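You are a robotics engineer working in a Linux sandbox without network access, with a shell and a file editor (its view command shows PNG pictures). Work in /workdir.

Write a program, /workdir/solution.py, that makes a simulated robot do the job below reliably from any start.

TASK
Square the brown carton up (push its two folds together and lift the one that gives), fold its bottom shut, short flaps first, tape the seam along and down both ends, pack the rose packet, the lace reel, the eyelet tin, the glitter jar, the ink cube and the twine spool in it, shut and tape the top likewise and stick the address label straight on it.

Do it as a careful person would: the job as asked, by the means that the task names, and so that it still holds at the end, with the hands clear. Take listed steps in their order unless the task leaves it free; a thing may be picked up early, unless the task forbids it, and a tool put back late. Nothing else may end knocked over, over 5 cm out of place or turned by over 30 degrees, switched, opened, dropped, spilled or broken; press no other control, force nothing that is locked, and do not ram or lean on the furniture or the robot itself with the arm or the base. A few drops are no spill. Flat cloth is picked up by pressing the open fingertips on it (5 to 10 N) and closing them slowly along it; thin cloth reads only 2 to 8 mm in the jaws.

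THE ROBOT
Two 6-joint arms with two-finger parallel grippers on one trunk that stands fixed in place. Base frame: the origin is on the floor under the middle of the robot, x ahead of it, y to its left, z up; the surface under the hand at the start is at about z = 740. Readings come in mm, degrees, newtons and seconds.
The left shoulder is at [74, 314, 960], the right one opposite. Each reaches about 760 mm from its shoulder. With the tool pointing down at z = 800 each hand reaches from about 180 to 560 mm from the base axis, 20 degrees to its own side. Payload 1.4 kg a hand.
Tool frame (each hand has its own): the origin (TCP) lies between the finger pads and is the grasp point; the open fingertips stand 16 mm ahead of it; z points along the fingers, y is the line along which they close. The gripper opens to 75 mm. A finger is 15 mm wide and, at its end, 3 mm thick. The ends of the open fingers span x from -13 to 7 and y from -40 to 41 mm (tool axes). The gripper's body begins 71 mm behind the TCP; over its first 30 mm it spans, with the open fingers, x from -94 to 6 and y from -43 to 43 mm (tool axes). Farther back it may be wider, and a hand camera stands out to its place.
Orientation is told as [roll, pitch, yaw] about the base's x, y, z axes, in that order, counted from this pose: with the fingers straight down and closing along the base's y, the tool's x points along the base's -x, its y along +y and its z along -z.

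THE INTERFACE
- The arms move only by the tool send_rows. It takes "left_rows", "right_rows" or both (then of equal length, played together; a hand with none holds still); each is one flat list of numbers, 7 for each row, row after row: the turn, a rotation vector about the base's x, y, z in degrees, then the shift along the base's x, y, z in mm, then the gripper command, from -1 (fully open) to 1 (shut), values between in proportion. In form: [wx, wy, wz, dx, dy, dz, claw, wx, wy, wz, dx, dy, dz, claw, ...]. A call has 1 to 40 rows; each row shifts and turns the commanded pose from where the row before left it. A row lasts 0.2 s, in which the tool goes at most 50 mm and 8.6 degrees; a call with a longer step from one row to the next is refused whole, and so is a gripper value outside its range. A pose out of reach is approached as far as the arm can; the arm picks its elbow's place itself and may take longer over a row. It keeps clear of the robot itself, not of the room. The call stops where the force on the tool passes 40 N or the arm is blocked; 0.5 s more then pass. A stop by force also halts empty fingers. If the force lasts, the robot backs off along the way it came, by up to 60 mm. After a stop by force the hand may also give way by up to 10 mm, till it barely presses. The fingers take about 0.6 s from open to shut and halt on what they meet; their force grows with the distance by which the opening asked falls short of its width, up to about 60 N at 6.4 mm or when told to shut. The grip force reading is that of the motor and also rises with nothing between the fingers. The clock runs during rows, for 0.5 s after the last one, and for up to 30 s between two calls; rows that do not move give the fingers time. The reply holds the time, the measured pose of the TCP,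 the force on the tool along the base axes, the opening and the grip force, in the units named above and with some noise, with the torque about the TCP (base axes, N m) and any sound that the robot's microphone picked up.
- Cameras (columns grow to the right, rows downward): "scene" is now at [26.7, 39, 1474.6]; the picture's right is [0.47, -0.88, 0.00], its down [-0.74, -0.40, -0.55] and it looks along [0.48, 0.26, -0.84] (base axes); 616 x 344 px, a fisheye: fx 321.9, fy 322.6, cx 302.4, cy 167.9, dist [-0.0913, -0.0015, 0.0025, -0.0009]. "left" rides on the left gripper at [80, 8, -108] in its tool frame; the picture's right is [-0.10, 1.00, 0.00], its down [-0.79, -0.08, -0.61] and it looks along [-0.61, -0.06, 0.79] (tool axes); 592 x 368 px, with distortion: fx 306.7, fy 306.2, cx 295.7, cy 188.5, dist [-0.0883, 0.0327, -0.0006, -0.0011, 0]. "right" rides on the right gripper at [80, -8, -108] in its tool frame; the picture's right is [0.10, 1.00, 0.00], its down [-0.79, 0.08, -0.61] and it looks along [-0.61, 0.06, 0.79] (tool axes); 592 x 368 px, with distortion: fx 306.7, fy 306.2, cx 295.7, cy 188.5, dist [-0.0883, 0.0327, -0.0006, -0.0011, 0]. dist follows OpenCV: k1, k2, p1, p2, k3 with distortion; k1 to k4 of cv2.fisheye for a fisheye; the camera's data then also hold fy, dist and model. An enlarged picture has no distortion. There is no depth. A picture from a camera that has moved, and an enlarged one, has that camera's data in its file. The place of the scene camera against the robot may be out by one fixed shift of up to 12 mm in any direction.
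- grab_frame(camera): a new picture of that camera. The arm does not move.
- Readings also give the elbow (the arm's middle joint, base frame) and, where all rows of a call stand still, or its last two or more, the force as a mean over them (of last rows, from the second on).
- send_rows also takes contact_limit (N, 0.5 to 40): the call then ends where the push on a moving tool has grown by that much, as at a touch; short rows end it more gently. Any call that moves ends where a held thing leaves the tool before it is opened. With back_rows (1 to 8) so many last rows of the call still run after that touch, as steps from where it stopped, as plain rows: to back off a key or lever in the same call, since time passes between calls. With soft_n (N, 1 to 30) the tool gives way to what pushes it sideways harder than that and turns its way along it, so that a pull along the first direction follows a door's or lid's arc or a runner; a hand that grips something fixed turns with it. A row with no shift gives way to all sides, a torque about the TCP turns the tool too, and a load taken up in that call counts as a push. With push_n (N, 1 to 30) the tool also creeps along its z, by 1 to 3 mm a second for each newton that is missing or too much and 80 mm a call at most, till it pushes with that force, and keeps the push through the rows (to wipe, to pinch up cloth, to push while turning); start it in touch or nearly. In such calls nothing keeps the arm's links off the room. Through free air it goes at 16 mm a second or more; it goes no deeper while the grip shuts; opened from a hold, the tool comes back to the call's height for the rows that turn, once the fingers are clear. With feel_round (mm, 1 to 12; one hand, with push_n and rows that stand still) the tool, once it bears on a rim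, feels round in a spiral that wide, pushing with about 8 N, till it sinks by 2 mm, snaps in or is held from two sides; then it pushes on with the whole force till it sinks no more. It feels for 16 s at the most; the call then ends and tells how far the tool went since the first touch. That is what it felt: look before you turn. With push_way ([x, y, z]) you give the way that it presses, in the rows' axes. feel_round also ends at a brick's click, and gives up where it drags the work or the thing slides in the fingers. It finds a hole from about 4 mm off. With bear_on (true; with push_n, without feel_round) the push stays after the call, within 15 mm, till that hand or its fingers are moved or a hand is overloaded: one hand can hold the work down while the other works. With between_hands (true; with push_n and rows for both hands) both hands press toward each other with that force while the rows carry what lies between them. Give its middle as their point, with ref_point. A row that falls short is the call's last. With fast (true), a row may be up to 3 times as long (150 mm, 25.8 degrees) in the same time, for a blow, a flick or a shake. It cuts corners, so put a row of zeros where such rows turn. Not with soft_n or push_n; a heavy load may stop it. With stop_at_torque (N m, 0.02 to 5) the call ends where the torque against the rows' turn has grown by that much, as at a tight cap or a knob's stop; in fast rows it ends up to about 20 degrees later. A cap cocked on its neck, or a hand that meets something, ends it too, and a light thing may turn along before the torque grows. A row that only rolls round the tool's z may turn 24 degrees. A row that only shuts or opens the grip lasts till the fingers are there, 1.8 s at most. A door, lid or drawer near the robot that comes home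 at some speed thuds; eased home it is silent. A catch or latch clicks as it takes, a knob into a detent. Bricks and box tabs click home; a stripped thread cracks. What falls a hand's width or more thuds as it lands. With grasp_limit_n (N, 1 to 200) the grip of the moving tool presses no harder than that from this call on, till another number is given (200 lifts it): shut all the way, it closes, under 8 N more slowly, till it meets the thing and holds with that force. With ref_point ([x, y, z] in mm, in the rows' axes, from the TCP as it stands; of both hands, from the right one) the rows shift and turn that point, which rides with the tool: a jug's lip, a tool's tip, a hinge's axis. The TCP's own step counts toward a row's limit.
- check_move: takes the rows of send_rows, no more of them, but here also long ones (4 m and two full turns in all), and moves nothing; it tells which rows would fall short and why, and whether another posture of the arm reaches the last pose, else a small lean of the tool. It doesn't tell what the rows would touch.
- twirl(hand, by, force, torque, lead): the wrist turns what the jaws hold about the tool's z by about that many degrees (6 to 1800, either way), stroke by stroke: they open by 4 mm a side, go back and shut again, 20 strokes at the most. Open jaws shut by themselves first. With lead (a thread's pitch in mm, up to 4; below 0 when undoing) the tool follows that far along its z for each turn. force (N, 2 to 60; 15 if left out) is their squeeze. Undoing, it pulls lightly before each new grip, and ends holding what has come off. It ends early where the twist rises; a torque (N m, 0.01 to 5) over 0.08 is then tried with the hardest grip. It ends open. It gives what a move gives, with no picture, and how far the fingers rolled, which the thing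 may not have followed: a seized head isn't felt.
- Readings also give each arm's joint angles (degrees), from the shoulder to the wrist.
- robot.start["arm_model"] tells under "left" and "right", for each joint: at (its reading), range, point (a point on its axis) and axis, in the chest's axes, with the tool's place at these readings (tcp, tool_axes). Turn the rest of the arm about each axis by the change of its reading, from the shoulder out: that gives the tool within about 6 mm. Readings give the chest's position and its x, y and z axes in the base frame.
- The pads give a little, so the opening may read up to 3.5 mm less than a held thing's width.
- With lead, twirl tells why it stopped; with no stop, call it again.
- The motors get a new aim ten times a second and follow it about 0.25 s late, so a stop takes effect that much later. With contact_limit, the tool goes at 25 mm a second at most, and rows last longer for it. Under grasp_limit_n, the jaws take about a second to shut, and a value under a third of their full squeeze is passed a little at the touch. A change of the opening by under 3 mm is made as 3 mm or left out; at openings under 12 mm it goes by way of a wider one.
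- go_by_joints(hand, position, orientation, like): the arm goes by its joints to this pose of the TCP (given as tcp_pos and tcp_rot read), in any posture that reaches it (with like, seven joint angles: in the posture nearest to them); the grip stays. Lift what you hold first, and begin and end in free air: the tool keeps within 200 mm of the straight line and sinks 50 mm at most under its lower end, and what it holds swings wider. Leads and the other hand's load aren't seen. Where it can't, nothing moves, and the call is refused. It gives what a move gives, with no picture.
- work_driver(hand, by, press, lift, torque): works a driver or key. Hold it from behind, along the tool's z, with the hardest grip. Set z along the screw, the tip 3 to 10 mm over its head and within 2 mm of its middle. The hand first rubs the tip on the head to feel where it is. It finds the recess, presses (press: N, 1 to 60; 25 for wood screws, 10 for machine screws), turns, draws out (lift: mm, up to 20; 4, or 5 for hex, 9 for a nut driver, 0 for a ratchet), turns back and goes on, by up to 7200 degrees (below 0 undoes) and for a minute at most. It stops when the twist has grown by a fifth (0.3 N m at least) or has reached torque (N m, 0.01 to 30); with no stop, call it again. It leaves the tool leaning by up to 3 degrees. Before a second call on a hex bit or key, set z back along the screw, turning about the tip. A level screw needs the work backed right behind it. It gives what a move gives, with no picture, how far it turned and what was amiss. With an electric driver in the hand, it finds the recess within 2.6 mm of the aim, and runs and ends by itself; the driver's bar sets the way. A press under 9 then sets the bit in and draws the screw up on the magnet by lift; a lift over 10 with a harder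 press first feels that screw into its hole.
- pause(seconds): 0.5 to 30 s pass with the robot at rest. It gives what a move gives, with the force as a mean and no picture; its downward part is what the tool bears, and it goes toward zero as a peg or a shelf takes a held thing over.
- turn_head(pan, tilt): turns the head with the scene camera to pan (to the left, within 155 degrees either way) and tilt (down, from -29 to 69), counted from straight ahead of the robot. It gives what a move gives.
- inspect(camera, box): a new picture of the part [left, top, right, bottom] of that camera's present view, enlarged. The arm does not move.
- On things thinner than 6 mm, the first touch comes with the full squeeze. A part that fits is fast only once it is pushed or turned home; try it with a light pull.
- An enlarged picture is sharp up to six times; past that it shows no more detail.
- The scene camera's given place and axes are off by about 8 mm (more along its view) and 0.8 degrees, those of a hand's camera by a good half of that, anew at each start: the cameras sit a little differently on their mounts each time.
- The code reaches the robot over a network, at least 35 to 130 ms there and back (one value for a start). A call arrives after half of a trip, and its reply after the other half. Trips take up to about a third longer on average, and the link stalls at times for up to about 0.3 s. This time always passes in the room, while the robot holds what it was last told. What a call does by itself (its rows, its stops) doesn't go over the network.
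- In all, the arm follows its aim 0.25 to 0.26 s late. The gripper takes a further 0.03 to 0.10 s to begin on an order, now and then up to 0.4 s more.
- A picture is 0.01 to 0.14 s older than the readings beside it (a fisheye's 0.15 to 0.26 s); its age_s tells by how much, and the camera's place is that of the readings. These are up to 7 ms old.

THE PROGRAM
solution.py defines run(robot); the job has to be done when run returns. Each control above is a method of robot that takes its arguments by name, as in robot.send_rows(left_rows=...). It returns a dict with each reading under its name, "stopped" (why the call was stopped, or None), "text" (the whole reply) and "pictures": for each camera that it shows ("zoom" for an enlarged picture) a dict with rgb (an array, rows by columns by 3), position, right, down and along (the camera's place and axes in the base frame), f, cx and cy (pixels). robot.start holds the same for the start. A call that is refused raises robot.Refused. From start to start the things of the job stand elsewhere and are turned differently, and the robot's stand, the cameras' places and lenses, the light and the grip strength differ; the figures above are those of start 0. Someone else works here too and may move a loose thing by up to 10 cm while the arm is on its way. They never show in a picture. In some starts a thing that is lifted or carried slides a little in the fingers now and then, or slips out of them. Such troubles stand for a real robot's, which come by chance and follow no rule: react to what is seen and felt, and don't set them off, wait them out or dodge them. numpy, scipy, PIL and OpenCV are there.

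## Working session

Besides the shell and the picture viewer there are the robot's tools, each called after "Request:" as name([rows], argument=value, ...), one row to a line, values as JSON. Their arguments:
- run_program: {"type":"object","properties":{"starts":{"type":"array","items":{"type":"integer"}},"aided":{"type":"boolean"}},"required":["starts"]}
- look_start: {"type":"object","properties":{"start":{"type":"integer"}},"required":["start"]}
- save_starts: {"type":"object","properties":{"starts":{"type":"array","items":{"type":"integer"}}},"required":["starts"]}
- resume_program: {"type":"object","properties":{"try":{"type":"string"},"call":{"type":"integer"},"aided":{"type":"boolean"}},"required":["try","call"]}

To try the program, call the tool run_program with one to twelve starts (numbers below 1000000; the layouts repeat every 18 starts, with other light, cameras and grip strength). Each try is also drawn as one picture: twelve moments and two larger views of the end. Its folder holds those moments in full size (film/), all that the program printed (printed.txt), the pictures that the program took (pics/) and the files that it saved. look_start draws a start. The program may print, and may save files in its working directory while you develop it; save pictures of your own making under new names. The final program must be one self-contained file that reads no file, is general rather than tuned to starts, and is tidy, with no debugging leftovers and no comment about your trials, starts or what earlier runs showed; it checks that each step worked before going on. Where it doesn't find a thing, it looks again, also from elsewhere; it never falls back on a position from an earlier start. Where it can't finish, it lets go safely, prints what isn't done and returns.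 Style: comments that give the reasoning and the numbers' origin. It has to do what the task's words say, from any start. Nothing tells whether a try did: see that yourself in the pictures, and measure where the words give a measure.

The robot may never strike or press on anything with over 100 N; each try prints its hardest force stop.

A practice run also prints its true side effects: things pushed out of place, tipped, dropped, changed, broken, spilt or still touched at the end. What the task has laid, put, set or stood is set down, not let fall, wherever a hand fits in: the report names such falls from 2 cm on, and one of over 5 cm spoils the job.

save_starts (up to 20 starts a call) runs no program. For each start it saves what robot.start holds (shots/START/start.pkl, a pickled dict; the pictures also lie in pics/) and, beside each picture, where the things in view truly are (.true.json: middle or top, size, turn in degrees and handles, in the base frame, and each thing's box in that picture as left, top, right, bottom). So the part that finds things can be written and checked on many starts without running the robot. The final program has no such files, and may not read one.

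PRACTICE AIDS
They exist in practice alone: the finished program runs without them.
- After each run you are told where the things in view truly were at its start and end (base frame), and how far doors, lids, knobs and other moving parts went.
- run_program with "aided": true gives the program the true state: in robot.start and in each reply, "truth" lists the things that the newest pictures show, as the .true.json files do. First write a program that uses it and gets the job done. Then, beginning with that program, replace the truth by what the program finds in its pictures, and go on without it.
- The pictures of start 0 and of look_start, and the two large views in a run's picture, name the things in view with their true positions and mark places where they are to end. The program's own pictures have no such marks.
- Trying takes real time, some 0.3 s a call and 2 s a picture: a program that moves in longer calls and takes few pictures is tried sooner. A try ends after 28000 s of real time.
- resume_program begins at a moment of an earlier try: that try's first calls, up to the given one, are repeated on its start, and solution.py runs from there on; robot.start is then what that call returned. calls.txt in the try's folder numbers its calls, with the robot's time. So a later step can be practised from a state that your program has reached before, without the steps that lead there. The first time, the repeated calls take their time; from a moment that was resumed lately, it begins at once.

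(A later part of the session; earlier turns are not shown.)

View /tmp/a.png

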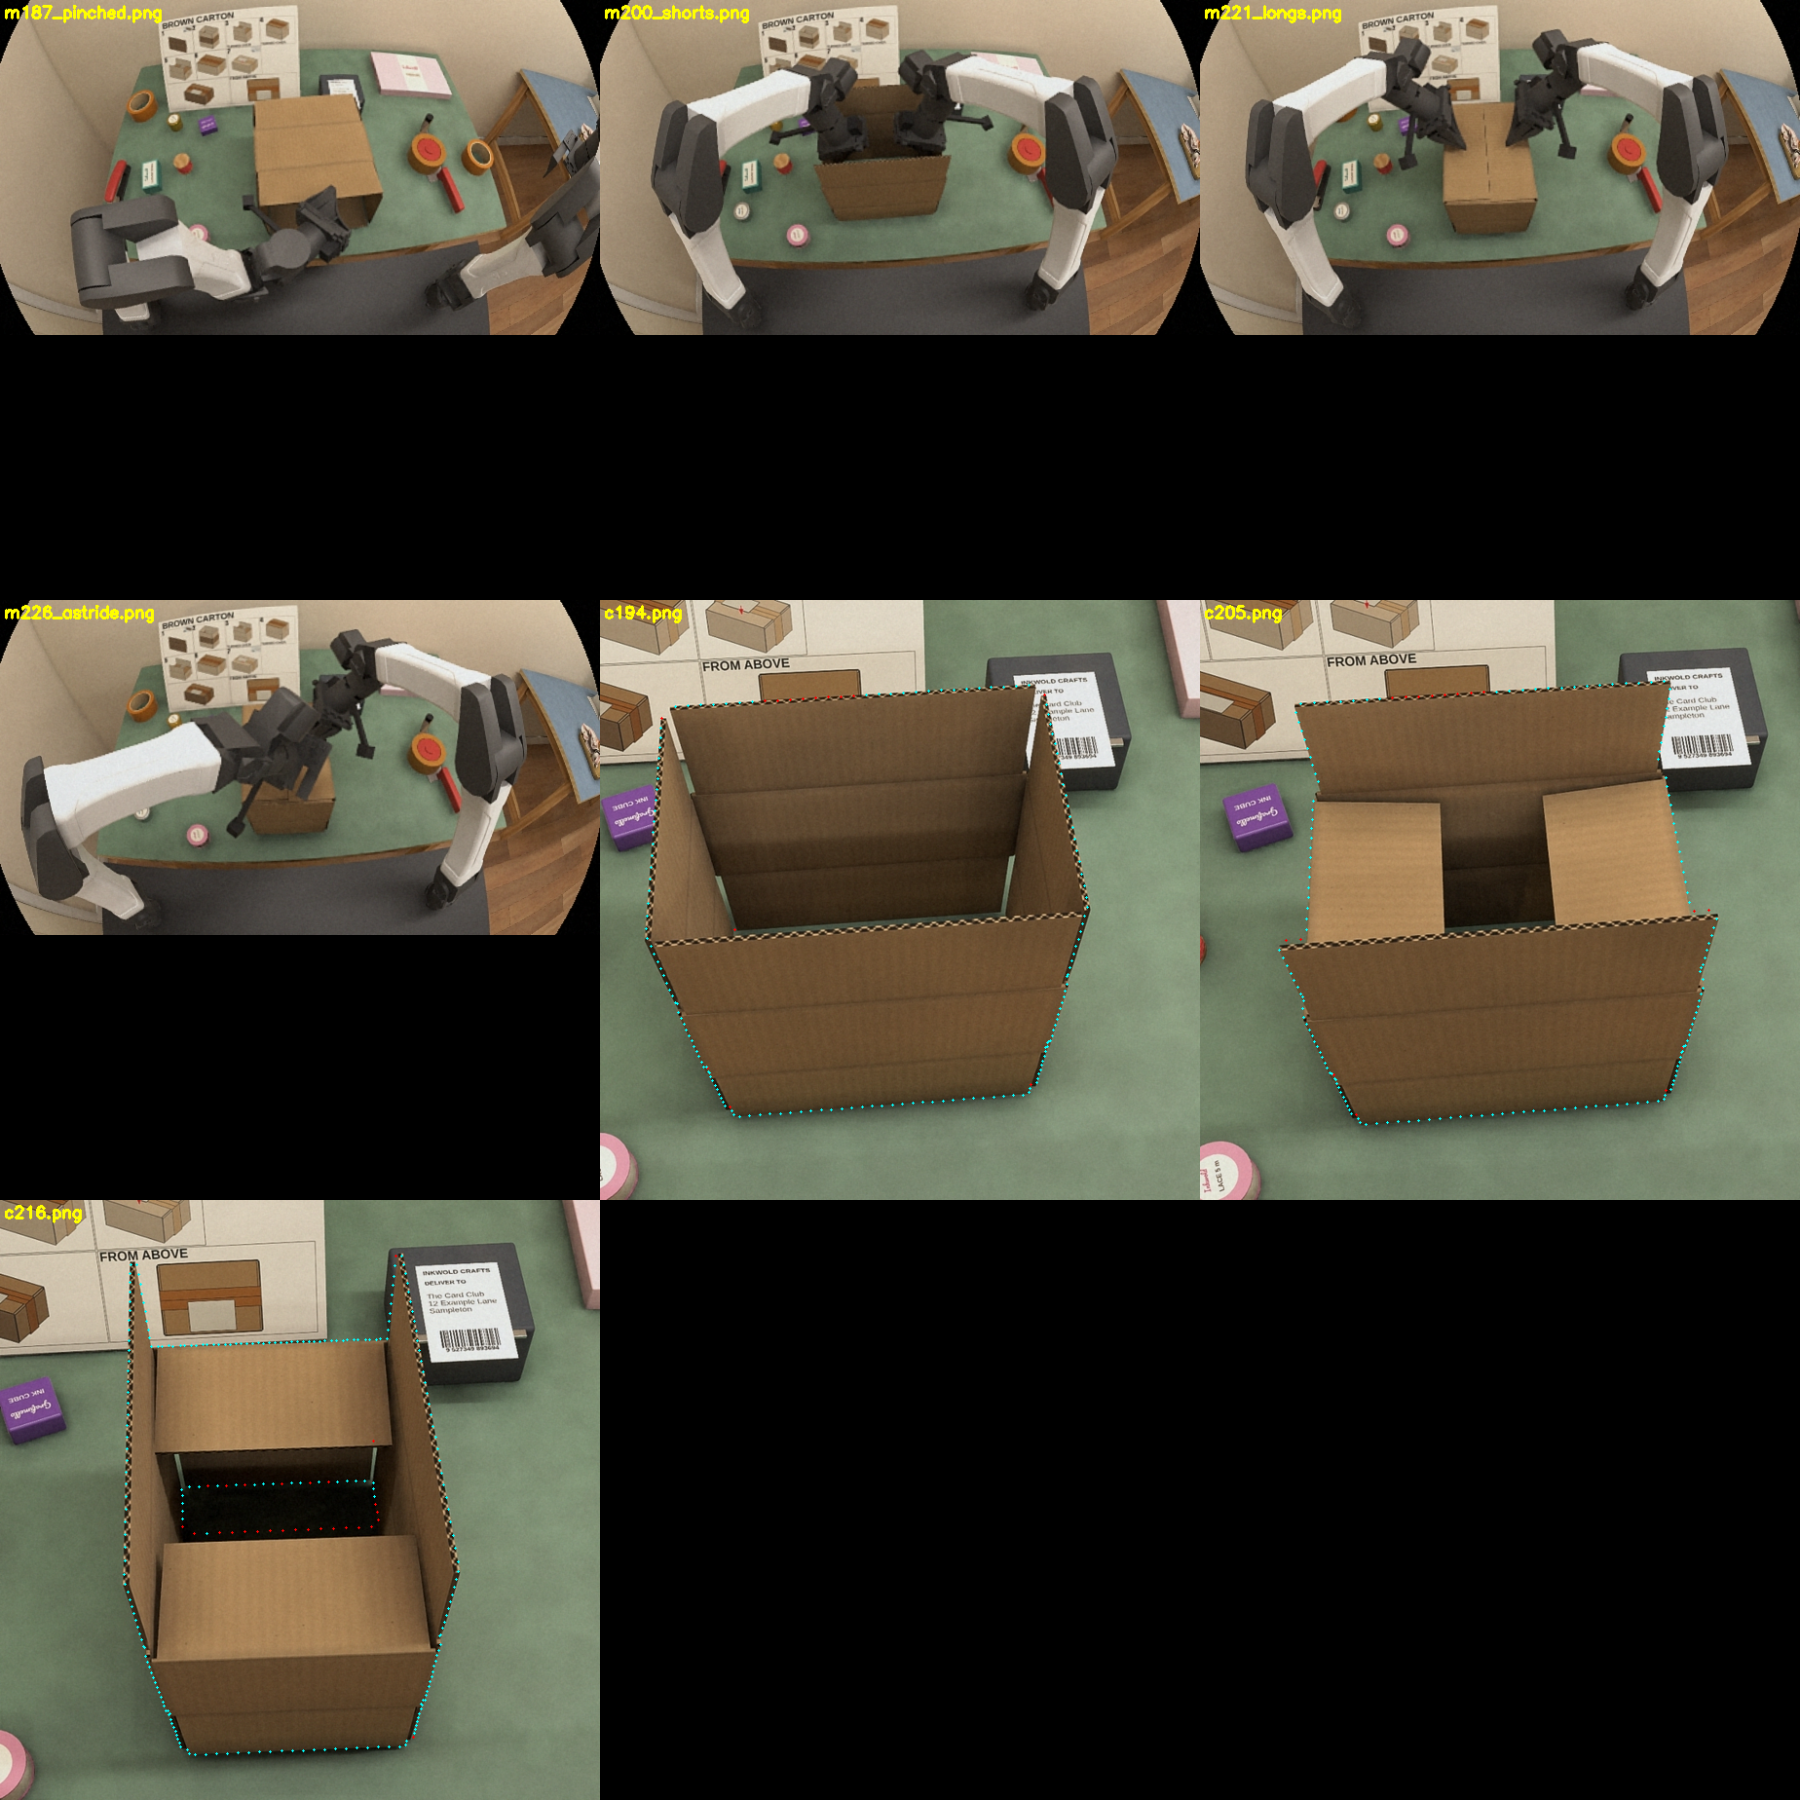

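```bash
cd /workdir; grep -n "gun_tool" -A75 dev/cal0.py | sed -n 1,130p; for r in 035 038 041; do echo "#### $r"; sed -n '/^def run/,$p' runs/${r}_start0/solution.py; done
```

```text
77:def gun_tool(beta,flip): be=np.radians(beta); return frame(A(np.sin(be),0,-np.cos(be)),x=-EX*flip)
78-SEEN={'red tape gun':dict(handles=[[330,-449,769]],yaw=10)}
79-def gun(b):
80-    for cam in ('scene','right','left'):
81-        b.take(b.r.grab_frame(camera=cam)); t=b.T('red tape gun')
82-        if t: SEEN['red tape gun']=t; print('gun',t['centre'],t['handles'],t['yaw'],t['tilt'],t['foot_top_z']); break
83-    t=SEEN['red tape gun']; return A(*t['handles'][0]),rot(EZ,t['yaw'])
84-def leaned(yaw,t):
85-    "tool leaning t deg toward heading yaw, camera underneath"
86-    d=rot(EZ,yaw)@EX; t=np.radians(t); return frame(d*np.sin(t)-EZ*np.cos(t),x=-d)
87-class Gun:
88-    "gun in the right hand; rel = (origin, axes) in the tool frame"
89-    ROLLER=A(234,-33,0); COM=A(125,10,-5)
90-    def __init__(s,b,rel): s.b=b; s.o,s.M=rel
91-    def now(s): p,R=s.b.tp('right'); return p+R@s.o,R@s.M
92-    def roller(s): O,G=s.now(); return O+G@s.ROLLER
93-    def cmd(s,roller,e,psi,F=(0,0,0)):
94-        G=rot(EZ,psi)@rot(EY,e)@rot(EX,90); O=roller-G@s.ROLLER; R=G@s.M.T; p=O-R@s.o
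95-        q,m=ik('right',p,R)
96-        if m<0: print('  unreachable gun',q)
97-        t=jac('right',q,roller)[:3].T@np.array(F,float)+jac('right',q,O+G@s.COM)[:3].T@A(0,0,4.8)
98-        return (*fk('right',q+GIVE*t),1)
99-    def show(s,tag):
100-        O,G=s.now(); print('   ',tag,'roller',s.roller(),'e %.1f'%np.degrees(np.arcsin(-G[2,0])),'g3',G[:,2]*57.3,'F',s.b.last['right_wrist_force'],'w',s.b.last['right_gripper_width'])
101-Rk=rpy(0.8,22.6,-115.6); pk,Rk=to_true('right',A(318.5,-356.2,770.7),Rk)
102-REL=(Rk.T@(A(299,-395,769)-pk),Rk.T@rot(EZ,64))
103-class Stroke:
104-    def __init__(s,b,rel,C,U,top):
105-        s.b=b; s.g=Gun(b,rel); s.C=C+top*EZ; s.U=U; s.N=np.cross(EZ,U); s.psi=np.degrees(np.arctan2(U[1],U[0])); s.dn=0; s.w=np.zeros(3); s.ref=b.pic('scene'); s.hold=None; s.share=.7
106-    def P(s,a,z): return s.C+a*s.U+z*EZ
107-    def to(s,a,z,e,F=(0,0),tag=None,step=6,gain=.6,tilt=0):
108-        b=s.b; r=s.P(a,z); p,R,_=s.g.cmd(r,e,s.psi,F[0]*s.U+F[1]*EZ); M=from_rvec(s.w+tilt*s.U)
109-        goal={'right':(r+M@(p-r)+s.dn*s.N,M@R,1)}
110-        if s.hold: goal['left']=loaded('left',s.hold[0],s.hold[1],-s.hold[2]*EZ-F[0]*s.U*s.share,s.hold[3])
111-        n=max(len(b.line(h,g[0],g[1],None,step,3,b.tc[h])) for h,g in goal.items())
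112-        b.tplay({h:[(p,R,g[2]) for p,R,_ in b.line(h,g[0],g[1],start=b.tc[h],n=n)] for h,g in goal.items()})
113-        O,G=s.g.now(); d=s.g.roller()-s.C; err=np.degrees(np.cross(G[:,2],-s.N))+tilt*s.U; s.w+=gain*err; s.dn-=gain*(d@s.N)
114-        print('   %6.1f %5.1f %2d %-9s-> s %6.1f z %5.1f n %4.1f e %4.1f'%(a,z,e,F,d@s.U,d[2],d@s.N,np.degrees(np.arcsin(-G[2,0]))),'tilt',err[[0,2]],'F',b.last['right_wrist_force'],*(('L',b.tip('left')-s.hold[0],b.last['left_wrist_force']) if s.hold else ()))
115-        if tag: b.zoom(s.g.roller()+[0,0,10],260,tag=tag,ref=s.ref)
116-def far_look(b,C,z,tag):
117-    R=frame(rot(EY,-20)@-EZ,x=rot(EZ,63)@EX); b.tj('left',A(C[0]+150,170,1000),R,-1); b.tgo('left',A(C[0]+200,C[1]+150,z),R); b.pic('left',tag=tag); b.tgo('left',A(C[0]+150,170,1000))
118-def sq(h,c,N,ph,out=0,al=32):
119-    s=SIDE[h]; a=np.radians(al); U=np.cross(N,EZ); d=rot(N,ph)@U
120-    R=frame(-s*N*np.cos(a)+d*np.sin(a),x=-s*N); return c+s*(88+out)*N+3*R[:,0],R
121-def sql(b,c,N,ph,F,step=8,out=0):
122-    goal={h:loaded(h,*sq(h,c,N,ph,out),-SIDE[h]*F*N,-1) for h in SIDE}
123-    n=max(len(b.line(h,g[0],g[1],None,step,4,b.tc[h])) for h,g in goal.items())
124-    return b.tplay({h:[(p,R,g[2]) for p,R,_ in b.line(h,g[0],g[1],start=b.tc[h],n=n)] for h,g in goal.items()})
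125-def fresh(robot):
126-    b=CBot(robot)
127-    for h in SIDE:
128-        try: b.take(robot.go_by_joints(hand=h,position=b.last[h+'_tcp_pos'],orientation=b.last[h+'_tcp_rot']))
129-        except robot.Refused as e: print('refused',e)
130-    return b
131-def sq3(b,c,N,ph,F,step=8,out=0):
132-    goal={'right':loaded('right',*sq('right',c,N,ph,out,35),F*N,-.35),'left':loaded('left',*sq('left',c,N,75,out,40),-F*N,1)}
133-    n=max(len(b.line(h,g[0],g[1],None,step,4,b.tc[h])) for h,g in goal.items())
134-    return b.tplay({h:[(p,R,g[2]) for p,R,_ in b.line(h,g[0],g[1],start=b.tc[h],n=n)] for h,g in goal.items()})
#### 035
def run(robot):
    b=CBot(robot); C,U=stand(b); U=U*np.sign(U[0]); N=np.cross(EZ,U); print(C,U)
    b.tby('left',[0,15,30],step=8); b.tby('left',[0,25,50])
    R=leaned(-35,35); o=3*R[:,0]
    b.tgo('left',C-70*U+8*N+EZ*1010+o,R,-1); b.st('a',SIDE,True)
    b.tgo('left',C-70*U+8*N+EZ*965+o,step=8); b.tgo('left',C-70*U+EZ*931+o,step=6); b.st('b',SIDE,True)
    lgo(b,{'left':loaded('left',C-70*U+EZ*930+o,R,A(0,0,-12),-1)},step=3); b.st('c',SIDE,True)
    b.tby('right',[0,-10,25],step=8); b.tby('right',[0,-120,40]); b.st('d',SIDE,True)
    park(b,['right']); O,G=gun(b)
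    R=G@gun_tool(25,1); tip=O+G@A(30,0,0)+16*R[:,2]
    b.tj('right',tip+[0,0,90],R,-.5); exact(b,'right',tip+[0,0,40]); b.pic('right',tag='e'); exact(b,'right',tip,step=10); b.st('f',['right'],True)
    b.tplay({'right':[(*b.tc['right'],1)]*5},grasp_limit_n=200); b.st('g',['right'],True); gun(b)
    b.tby('right',[0,0,40],step=10); b.st('h',['right'],True); gun(b); b.show('h',['right']); b.pic('right',tag='h2')
    G=rot(EZ,65); O=A(300,-400,769); R=G@gun_tool(25,1); tip=O+G@A(30,0,0)+16*R[:,2]
    b.tgo('right',tip+[0,0,40],R); gun(b); b.tgo('right',tip,step=8); b.st('i',['right'],True)
    b.tplay({'right':[(*b.tc['right'],-.5)]*4}); b.tby('right',[0,0,90]); O,G=gun(b)
    R=G@gun_tool(22,-1); tip=O+G@A(40,0,0)+16*R[:,2]
    b.tj('right',tip+[0,0,90],R); exact(b,'right',tip+[0,0,40]); exact(b,'right',tip,step=10); b.st('j',['right'],True); print(b.q('right'))
    b.tplay({'right':[(*b.tc['right'],1)]*5}); b.st('k',['right'],True); gun(b); b.show('k',['right'])
    b.tby('right',[0,0,60],step=10); b.st('l',['right'],True); gun(b); b.show('l',['right'])
#### 038
def run(robot):
    b=CBot(robot); C,U=stand(b); U=U*np.sign(U[0]); N=np.cross(EZ,U); psi=np.degrees(np.arctan2(U[1],U[0])); print(C,U)
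    g=Gun(b,REL); g.show('start'); ref=b.pic('scene')
    P=lambda s,z: C+s*U+(926+z)*EZ
    b.tc['right']=g.cmd(C+70*U+942.5*EZ,70,psi,-U-5*EZ)[:2]; b.cmd['right']=to_read('right',*b.tc['right'])
    RL=leaned(-35,35); b.tc['left']=loaded('left',A(393.5,-11,0)-70*EX+EZ*930+3*RL[:,0],RL,A(0,0,-12),-1)[:2]; b.cmd['left']=to_read('left',*b.tc['left'])
    def to(s,z,e,F=(0,0),tag=None,step=6):
        lgo(b,{'right':g.cmd(P(s,z),e,psi,F[0]*U+F[1]*EZ)},step=step); g.show(f'{s} {z} {e}')
        if tag: b.st(tag); b.zoom(g.roller()+[0,0,10],260,tag=tag,ref=ref)
    b.tgo('left',b.tip('left')+[0,0,5],RL,step=6); b.tby('left',[0,0,20]); b.st('up')
    R=frame(-N*np.sin(.75)-EZ*np.cos(.75),x=-U)
    b.tgo('left',C+58*N-20*U+EZ*965,R,1); b.st('a',['left']); b.zoom(C+EZ*930,330,tag='a',ref=ref)
    b.tgo('left',C+58*N-20*U+EZ*932,step=6); lgo(b,{'left':loaded('left',C+58*N-20*U+EZ*930,R,A(0,0,-10))},step=3); b.st('a2',['left'])
    to(20,12.5,60,(-1,-5),'b',5); to(-60,12.5,48,(-1,-5),'c',5); to(-115,12.5,40,(-1,-4),'d',5)
    to(-126,12,40,(-1,-3),None,3); to(-134,7,40,(1,-2),'e',3); to(-136,-5,40,(2.5,-1),'f',3); to(-136,-50,40,(3,-1),'g',4)
    for e in (48,55,62,70): to(-136,-50,e,(3,0),f'h{e}',3)
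    to(-150,-50,70,(0,0),'i',3); to(-170,-30,70,(0,0),'j',5);to(-170,40,70,(0,0),'k',10)
#### 041
def run(robot):
    b=CBot(robot); C,U=stand(b); U=U*np.sign(U[0]); S=Stroke(b,REL,C+4*U,U,926); g=S.g; to=S.to; N=S.N
    RL=leaned(-35,35); S.hold=(b.tip('left'),RL,14,-1)
    b.tby('right',[0,0,120])
    p,R,_=g.cmd(S.P(110,40)-N*130,66,S.psi); b.tj('right',p+16*R[:,2],R)
    to(125,50,72,step=20); to(160,15,72,step=15); to(150,-65,75,step=12)
    to(136,-65,75,(-3,0),step=3)
    for z,f in ((-65,5),(-58,5),(-58,7),(-50,7),(-50,9),(-42,9),(-30,9),(-20,9),(-12,9)): to(136,z,75,(-f,0),step=3)
    b.st('w')
    to(136,-8,75,(-2,0),step=3); to(134,10,73,(0,-1),step=3); to(123.5,12.5,72,(0,-4),step=3)
    for s,f in ((123,8),(110,8),(95,8),(80,8),(65,8),(50,8)): to(s,12.5,72,(0,-f),step=4)
    b.st('x'); S.hold=None
    b.tgo('left',b.tip('left')+[0,0,5],RL,step=6); b.tby('left',[0,0,20]); b.st('up')
    b.tplay({'left':[(*b.tc['left'],1)]*6})
    R=frame(-N*np.sin(.75)-EZ*np.cos(.75),x=-U)
    b.tgo('left',C+58*N-40*U+EZ*965,R,1); b.zoom(C+EZ*930,330,tag='a',ref=S.ref)
    b.tgo('left',C+58*N-40*U+EZ*932,step=6); S.hold=(b.tip('left'),R,14,1)
    for s,e,f in ((50,72,8),(25,65,7),(0,60,6),(-25,55,5),(-50,50,4),(-75,45,8),(-100,42,8),(-118,40,8)): to(s,12.5,e,(0,-f),step=5)
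    to(-120,12.5,40,(0,-2),step=3); to(-135,10,40,(0,-1),step=3); to(-141,-8,40,(0,0),step=3); to(-136,-10,40,(3,0),'c',3)
    for z,f in ((-10,5),(-10,7),(-10,9),(-20,9),(-30,9),(-40,9),(-55,9),(-65,9)): to(-136,z,40,(f,0),step=3)
    b.st('y')
    for e in (48,55,62,70): to(-136,-65,e,(6,0),step=3)
    to(-150,-65,70,step=3); to(-170,-30,70,step=5);to(-170,40,70,step=10); b.take(robot.pause(seconds=2))
    b.tgo('left',b.tip('left')+[0,0,25],R,step=6); b.tby('left',[0,100,60]); b.st('e')
    b.tgo('right',b.ctip('right')+[80,-60,0]); b.tj('right',A(300,-330,900),rot(EZ,65)@gun_tool(22,-1))
    b.zoom(C+EZ*900,380,tag='f',ref=S.ref)
```

```bash
cd /workdir; cut -c1-230 runs/041_start0/out.txt; echo; cut -c1-200 runs/035_start0/out.txt | head -40; ls runs/041_start0
```

```text
    125.0  50.0 72 (0, 0)   -> s  120.1 z  52.5 n -3.0 e 72.4 tilt [2.6 0.8] F [-7.1, -1.6, -8.5] L [-3.1  2.4 -8. ] [-1.7, 0.3, 20.3]
    160.0  15.0 72 (0, 0)   -> s  157.3 z  17.8 n -4.1 e 72.8 tilt [1.2 0.9] F [-6.1, -1.7, -6.3] L [-3.1  2.4 -8. ] [-1.1, 0.9, 21.0]
    150.0 -65.0 75 (0, 0)   -> s  147.6 z -62.9 n -1.8 e 75.8 tilt [0.5 0.3] F [5.1, 1.2, -0.8] L [-3.1  2.4 -8. ] [-1.8, 0.0, 21.0]
    136.0 -65.0 75 (-3, 0)  -> s  136.6 z -61.3 n  1.9 e 75.8 tilt [-0.5  0.2] F [7.1, 0.6, -2.8] L [-1.9  3.  -8. ] [-4.4, -0.8, 21.9]
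    136.0 -65.0 75 (-5, 0)  -> s  133.9 z -59.9 n  1.3 e 76.3 tilt [-0.1 -0.1] F [1.3, -0.8, -7.4] L [-1.5  2.9 -7.3] [-5.2, 0.6, 22.0]
    136.0 -58.0 75 (-5, 0)  -> s  133.4 z -52.4 n -0.0 e 76.2 tilt [-0.1 -0.1] F [0.9, -0.6, -6.9] L [-1.5  2.9 -7.4] [-6.1, 0.1, 21.0]
  ! heard: rip
    136.0 -58.0 75 (-7, 0)  -> s  131.9 z -53.2 n  0.1 e 76.6 tilt [-0.2 -0.1] F [6.2, 0.6, -3.8] L [-0.8  2.7 -6.3] [-5.0, 0.2, 20.6]
    136.0 -50.0 75 (-7, 0)  -> s  131.4 z -45.9 n  0.1 e 76.5 tilt [-0.1 -0.2] F [4.2, -0.7, -6.3] L [-0.8  2.7 -6.3] [-5.9, -0.4, 20.6]
    136.0 -50.0 75 (-9, 0)  -> s  128.3 z -44.3 n -0.4 e 77.2 tilt [ 0.1 -0.2] F [7.7, 0.0, -3.7] L [-0.4  3.3 -7. ] [-5.8, -0.1, 22.0]
  ! heard: rip
    136.0 -42.0 75 (-9, 0)  -> s  129.1 z -34.8 n -0.0 e 77.0 tilt [ 0.1 -0.2] F [12.5, 0.9, -0.8] L [-0.4  3.4 -7. ] [-6.5, -0.2, 22.7]
    136.0 -30.0 75 (-9, 0)  -> s  129.5 z -26.2 n  0.5 e 77.2 tilt [-0.1  0.4] F [11.9, 0.6, -1.5] L [-0.4  3.5 -7. ] [-7.8, -1.2, 21.0]
  ! heard: rip
    136.0 -20.0 75 (-9, 0)  -> s  128.3 z -17.0 n -1.0 e 77.3 tilt [ 0.3 -0.2] F [2.2, -1.0, -6.7] L [-0.4  3.5 -7. ] [-7.6, -0.7, 22.2]
    136.0 -12.0 75 (-9, 0)  -> s  128.2 z  -8.2 n -1.3 e 77.2 tilt [ 0.3 -0.1] F [-1.0, -1.0, -8.7] L [-0.4  3.5 -7. ] [-6.0, -0.8, 22.9]
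w t338 [390.0, -100.0, 876.0] -1.0 90 lbf=98.3 fbf=90.5 bbf=90.5
    136.0  -8.0 75 (-2, 0)  -> s  133.5 z  -2.5 n  0.3 e 75.9 tilt [0.1 0.3] F [-2.8, -0.5, -6.5] L [-2.1  3.4 -8.3] [-5.0, 1.2, 21.9]
    134.0  10.0 73 (0, -1)  -> s  129.6 z  12.5 n -1.8 e 74.6 tilt [0.4 0.4] F [-3.8, -0.5, -7.2] L [-3.   2.7 -8.2] [-2.7, 1.2, 21.4]
    123.5  12.5 72 (0, -4)  -> s  118.3 z  10.6 n -3.9 e 73.8 tilt [0.7 0.4] F [4.4, 0.8, -0.2] L [-2.9  2.7 -8.2] [-3.9, 1.0, 21.7]
  ! heard: rip
    123.0  12.5 72 (0, -8)  -> s  116.7 z   9.2 n -4.1 e 74.4 tilt [0.6 0.6] F [-6.0, -0.9, -4.3] L [-2.9  2.7 -8.2] [-3.1, 0.6, 22.3]
    110.0  12.5 72 (0, -8)  -> s  105.8 z   9.9 n -0.9 e 73.9 tilt [0.2 0.2] F [6.7, 1.0, 4.0] L [-2.9  2.7 -8.2] [-2.6, 1.0, 22.3]
  ! heard: rip
     95.0  12.5 72 (0, -8)  -> s   92.0 z   9.5 n -0.8 e 73.8 tilt [ 0.  -0.1] F [4.0, 0.2, 0.8] L [-2.9  2.7 -8.2] [-2.4, 0.9, 21.2]
     80.0  12.5 72 (0, -8)  -> s   76.6 z   9.7 n -0.5 e 74.0 tilt [0.1 0.1] F [3.2, -0.1, 2.5] L [-2.9  2.7 -8.2] [-3.4, 0.7, 21.8]
  ! heard: rip
     65.0  12.5 72 (0, -8)  -> s   61.6 z  10.1 n -0.2 e 73.8 tilt [ 0.1 -0.1] F [3.8, 0.8, 2.8] L [-2.9  2.7 -8.2] [-2.8, 0.4, 21.8]
  ! heard: rip
     50.0  12.5 72 (0, -8)  -> s   44.5 z  10.1 n -2.0 e 74.2 tilt [0.2 0. ] F [0.3, -0.5, -0.8] L [-2.9  2.7 -8.2] [-2.1, 0.5, 23.3]
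x t354 [390.0, -101.0, 876.0] -1.0 90 lbf=98.3 fbf=90.5 bbf=90.5
up t356 [384.0, -95.0, 876.0] -2.0 90 lbf=98.3 fbf=90.5 bbf=90.5
     50.0  12.5 72 (0, -8)  -> s   41.6 z  10.3 n  1.9 e 74.6 tilt [-0.4  0.1] F [2.9, 0.1, 2.6] L [-2.9  5.8 -4.4] [6.0, -0.8, 23.3]
  ! heard: rip
     25.0  12.5 65 (0, -7)  -> s   21.0 z  10.9 n  1.5 e 66.7 tilt [-0.8 -0. ] F [3.2, -0.4, 4.1] L [-3.1  5.2 -4.3] [5.8, 1.1, 22.1]
  ! heard: rip
      0.0  12.5 60 (0, -6)  -> s   -3.6 z  11.5 n  2.6 e 61.7 tilt [-0.2 -0.2] F [0.5, 0.1, -2.7] L [-3.2  5.2 -4.3] [6.8, 1.0, 21.3]
    -25.0  12.5 55 (0, -5)  -> s  -27.8 z  12.2 n  0.1 e 56.5 tilt [-0.2  0.2] F [2.2, 2.0, 3.0] L [-3.2  5.2 -4.3] [6.0, 1.0, 21.5]
    -50.0  12.5 50 (0, -4)  -> s  -51.1 z  13.0 n  1.0 e 51.1 tilt [-0.1  0.2] F [2.0, 0.6, 2.0] L [-3.2  5.2 -4.3] [5.6, 0.3, 22.4]
  ! heard: snap, rip
    -75.0  12.5 45 (0, -8)  -> s  -76.2 z  12.2 n  1.5 e 46.3 tilt [-0.4 -0.1] F [0.7, -0.5, 4.6] L [-3.2  5.2 -4.3] [4.5, 1.1, 22.1]
  ! heard: rip
   -100.0  12.5 42 (0, -8)  -> s -100.8 z  13.5 n  1.6 e 43.2 tilt [-0.2  0.1] F [0.5, -0.4, -2.6] L [-3.4  5.3 -4.1] [5.4, 0.0, 22.6]
  ! heard: rip
   -118.0  12.5 40 (0, -8)  -> s -116.8 z  14.1 n -0.3 e 40.9 tilt [-0.4  0.2] F [1.3, -0.4, 3.3] L [-3.4  5.3 -4.1] [4.6, 0.9, 22.1]
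   -120.0  12.5 40 (0, -2)  -> s -118.2 z  16.7 n -0.5 e 40.4 tilt [-0.1 -0. ] F [0.0, 0.1, 0.7] L [-3.4  5.3 -4.1] [5.3, 1.7, 21.4]
   -135.0  10.0 40 (0, -1)  -> s -134.0 z  11.9 n -0.6 e 40.4 tilt [ 0.2 -0.2] F [0.0, 0.4, -3.3] L [-3.4  5.3 -4.1] [5.0, 0.7, 22.3]
   -141.0  -8.0 40 (0, 0)   -> s -138.5 z  -1.4 n  1.3 e 40.1 tilt [-0.4 -0.1] F [-0.1, -1.3, -0.3] L [-3.4  5.3 -4.1] [4.6, 1.7, 22.1]
  ! heard: rip
   -136.0 -10.0 40 (3, 0)   -> s -134.5 z  -0.2 n  3.8 e 40.1 tilt [-1.1  0.1] F [-6.7, -1.8, -0.3] L [-3.6  5.5 -4.1] [6.9, 0.4, 22.1]
   -136.0 -10.0 40 (5, 0)   -> s -133.8 z   0.3 n  4.1 e 40.1 tilt [-1.2  0.1] F [-6.9, 0.0, -2.3] L [-3.9  5.6 -4.1] [5.8, 0.0, 20.8]
   -136.0 -10.0 40 (7, 0)   -> s -133.9 z   0.5 n  0.8 e 39.7 tilt [ 0.1 -0.3] F [-7.9, 0.4, -5.2] L [-4.2  4.5 -4.3] [8.8, 0.2, 20.8]
   -136.0 -10.0 40 (9, 0)   -> s -132.8 z   0.6 n  0.1 e 39.7 tilt [ 0.1 -0.1] F [-8.4, 0.1, -4.2] L [-4.3  4.2 -4.3] [7.6, 1.4, 22.2]
   -136.0 -20.0 40 (9, 0)   -> s -130.6 z   0.9 n  5.4 e 39.2 tilt [-1.7  0.3] F [-10.3, -0.3, 2.9] L [-4.2  4.2 -4.3] [7.1, 1.5, 22.1]
   -136.0 -30.0 40 (9, 0)   -> s -130.0 z   0.1 n 11.2 e 38.6 tilt [-2.7 -0.2] F [-12.4, -1.9, 5.3] L [-4.1  4.2 -4.3] [8.1, 2.0, 22.1]
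   -136.0 -40.0 40 (9, 0)   -> s -130.6 z  -2.1 n 15.2 e 37.9 tilt [-2.7 -1. ] F [-13.4, -0.9, 2.2] L [-4.1  4.2 -4.4] [7.0, 1.6, 21.8]
   -136.0 -55.0 40 (9, 0)   -> s -130.5 z  -5.2 n 17.7 e 37.2 tilt [-2.8 -1.5] F [-14.4, -0.8, 8.5] L [-4.1  4.2 -4.4] [9.5, 2.0, 21.7]
   -136.0 -65.0 40 (9, 0)   -> s -131.2 z  -6.8 n 19.6 e 36.6 tilt [-2.5 -2. ] F [-14.6, -1.1, 8.6] L [-4.1  4.1 -4.4] [8.6, 0.8, 22.1]
y t404 [383.0, -95.0, 876.0] -4.0 90 bbf=90.5 lbf=98.3 fbf=90.4 ftf=3.4
   -136.0 -65.0 48 (6, 0)   -> s -131.6 z  -7.2 n 18.7 e 44.8 tilt [-2.2 -1.8] F [-11.2, 2.5, 3.8] L [-3.8  3.2 -4.2] [8.3, -1.8, 20.0]
   -136.0 -65.0 55 (6, 0)   -> s -130.5 z  -5.4 n 16.5 e 52.0 tilt [-2.1 -1.1] F [-11.6, 3.7, 6.6] L [-3.8  3.1 -4.2] [8.3, -2.0, 19.6]
   -136.0 -65.0 62 (6, 0)   -> s -130.1 z  -5.8 n 13.5 e 58.6 tilt [-1.1 -1.5] F [-11.4, 4.1, 4.1] L [-3.7  2.7 -4.2] [6.0, -2.6, 19.7]
   -136.0 -65.0 70 (6, 0)   -> s -128.7 z  -6.0 n  8.4 e 66.5 tilt [-0.8 -1.6] F [-12.8, 5.9, 6.7] L [-3.9  2.3 -4.1] [7.4, -2.9, 20.6]
   -150.0 -65.0 70 (0, 0)   -> s -135.8 z  -7.9 n  0.7 e 66.1 tilt [0.1 0.3] F [-2.7, 4.0, 4.4] L [-2.4  2.8 -3.9] [2.7, -4.1, 17.8]
   -170.0 -30.0 70 (0, 0)   -> s -168.3 z -19.2 n -76.2 e 65.7 tilt [12.6  4.6] F [-1.6, -2.0, -9.0] L [-3.3  3.9 -3.9] [3.3, -1.5, 18.3]
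   -170.0  40.0 70 (0, 0)   -> s -170.5 z  47.2 n -34.7 e 69.2 tilt [5.5 2.2] F [-1.6, -0.1, -6.9] L [-3.1  4.9 -3.9] [4.8, -0.9, 18.7]
e t430 [380.0, -82.0, 876.0] -2.0 90 bbf=90.5 lbf=98.1 fbf=90.4
  ! heard: snap

[393.5 -11.    0. ] [ 1. -0.  0.]
a t258 [389.0, -94.0, 876.0] -1.0 90 fbf=88.1 lbf=98.3 bbf=45 btf=5.4 | l [ 322.9   -2.3 1002.9] e [ 1.3 -1.9 -5.4] F [3.9, -4.0, 2.5] w 74.5 | r [391.2 -50.3 931.5] e [0.1 3.6 0.9] F [-3.7, -2.1, 4.9
b t262 [389.0, -96.0, 876.0] -1.0 90 fbf=90.3 lbf=98.3 bbf=89.7 btf=4 | l [326.6 -14.6 932. ] e [ 5.1 -6.2  2.7] F [-1.4, 2.1, 8.7] w 74.5 | r [391.4 -50.7 930.1] e [ 0.3  3.2 -0.5] F [-0.1, -1.5, 2.9
c t264 [389.0, -97.0, 876.0] -1.0 90 fbf=90.5 lbf=98.3 bbf=90.5 btf=3.2 | l [326.2 -15.  929.7] e [ 17.2 -18.9  14.1] F [-3.6, 4.3, 18.0] w 74.5 | r [391.4 -50.9 929.9] e [ 0.3  3.1 -0.7] F [-1.2, -3.
d t268 [389.0, -99.0, 876.0] -1.0 90 lbf=98.3 fbf=90.5 bbf=90.5 ftf=2.4 | l [326.2 -16.5 929.9] e [ 17.2 -20.5  14.2] F [-4.5, 2.0, 16.9] w 74.5 | r [ 390.6 -182.6  987.8] e [-0.6  1.4 -7.7] F [-3.9, 
gun [419.0, -416.0, 769.0] [[330.0, -449.0, 769.0]] 10.0 0 [740.0, 798.0]
f t280 [389.0, -100.0, 876.0] -1.0 90 lbf=98.3 fbf=90.4 bbf=90.5 ftf=2.8 | r [ 366.2 -443.   754. ] e [ 1.4  1.3 -5.5] F [0.4, -0.7, -1.6] w 56.0
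g t282 [389.0, -100.0, 876.0] -1.0 90 lbf=98.3 fbf=90.4 bbf=90.5 ftf=2.8 | r [ 366.2 -444.1  755. ] e [ 1.4  0.3 -4.5] F [-0.3, 0.5, 0.3] w 21.8
gun [418.0, -411.0, 769.0] [[329.0, -443.0, 770.0]] 9.0 0 [740.0, 799.0]
h t284 [389.0, -100.0, 876.0] -1.0 90 lbf=98.3 fbf=90.4 bbf=90.5 ftf=2.8 | r [ 355.7 -441.1  792.1] e [-9.1  3.2 -7.4] F [-0.6, 0.9, -6.3] w 21.8
gun [407.0, -409.0, 803.0] [[318.0, -441.0, 807.0]] 9.0 3 [767.0, 839.0]
h t284 r [ 351.9 -439.1  807.8] [ -0.2 -24.3  10.3] err [-8.6  3.3 -7.4] [-0.4  2.2 -0.1] F [-0.6, 0.9, -6.3] w 21.8 60.4 
gun [323.0, -310.0, 797.0] [[298.0, -402.0, 801.0]] 64.0 3 [760.0, 833.0]
i t289 [389.0, -100.0, 876.0] -1.0 90 lbf=98.3 fbf=90.4 bbf=90.5 ftf=2.8 | r [ 318.6 -364.8  754.3] e [ 3.1  1.9 -0.2] F [0.0, -2.1, 16.6] w 21.8
gun [326.0, -304.0, 769.0] [[301.0, -396.0, 769.0]] 64.0 0 [740.0, 798.0]
j t305 [390.0, -100.0, 876.0] -1.0 90 lbf=98.3 fbf=90.4 bbf=90.5 ftf=2.9 | r [ 321.3 -354.5  754.7] e [ 0.6  2.7 -6. ] F [-1.1, -0.9, -1.0] w 55.8
[-35.2  25.6 137.4  20.3  67.7  79.8]
k t307 [390.0, -100.0, 876.0] -1.0 90 lbf=98.3 fbf=90.4 bbf=90.5 ftf=2.9 | r [ 321.9 -355.1  754.5] e [ 1.3  2.  -6.2] F [2.2, -2.0, 0.9] w 21.8
gun [325.0, -304.0, 769.0] [[299.0, -395.0, 769.0]] 64.0 0 [740.0, 798.0]
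k t307 r [ 318.5 -356.2  770.7] [   0.8   22.6 -115.6] err [ 1.2  2.1 -6.1] [-0.   0.   0.1] F [2.2, -2.0, 0.9] w 21.8 59.9 
l t309 [390.0, -100.0, 876.0] -1.0 90 lbf=98.3 fbf=90.4 bbf=90.5 ftf=2.9 | r [ 319.5 -360.1  808.7] e [ -1.2  -3.  -12. ] F [0.7, 0.9, -6.9] w 21.8
gun [323.0, -310.0, 820.0] [[298.0, -402.0, 824.0]] 64.0 3 [783.0, 856.0]
l t309 r [ 317.4 -361.3  824.2] [   1.    20.1 -115.2] err [ -0.8  -2.4 -11.7] [-2.3  1.1  0.5] F [0.7, 0.9, -6.9] w 21.8 60.0 
a.png
c.png
calls.txt
f.png
film
film.png
out.txt
pics
printed.txt
solution.py
```

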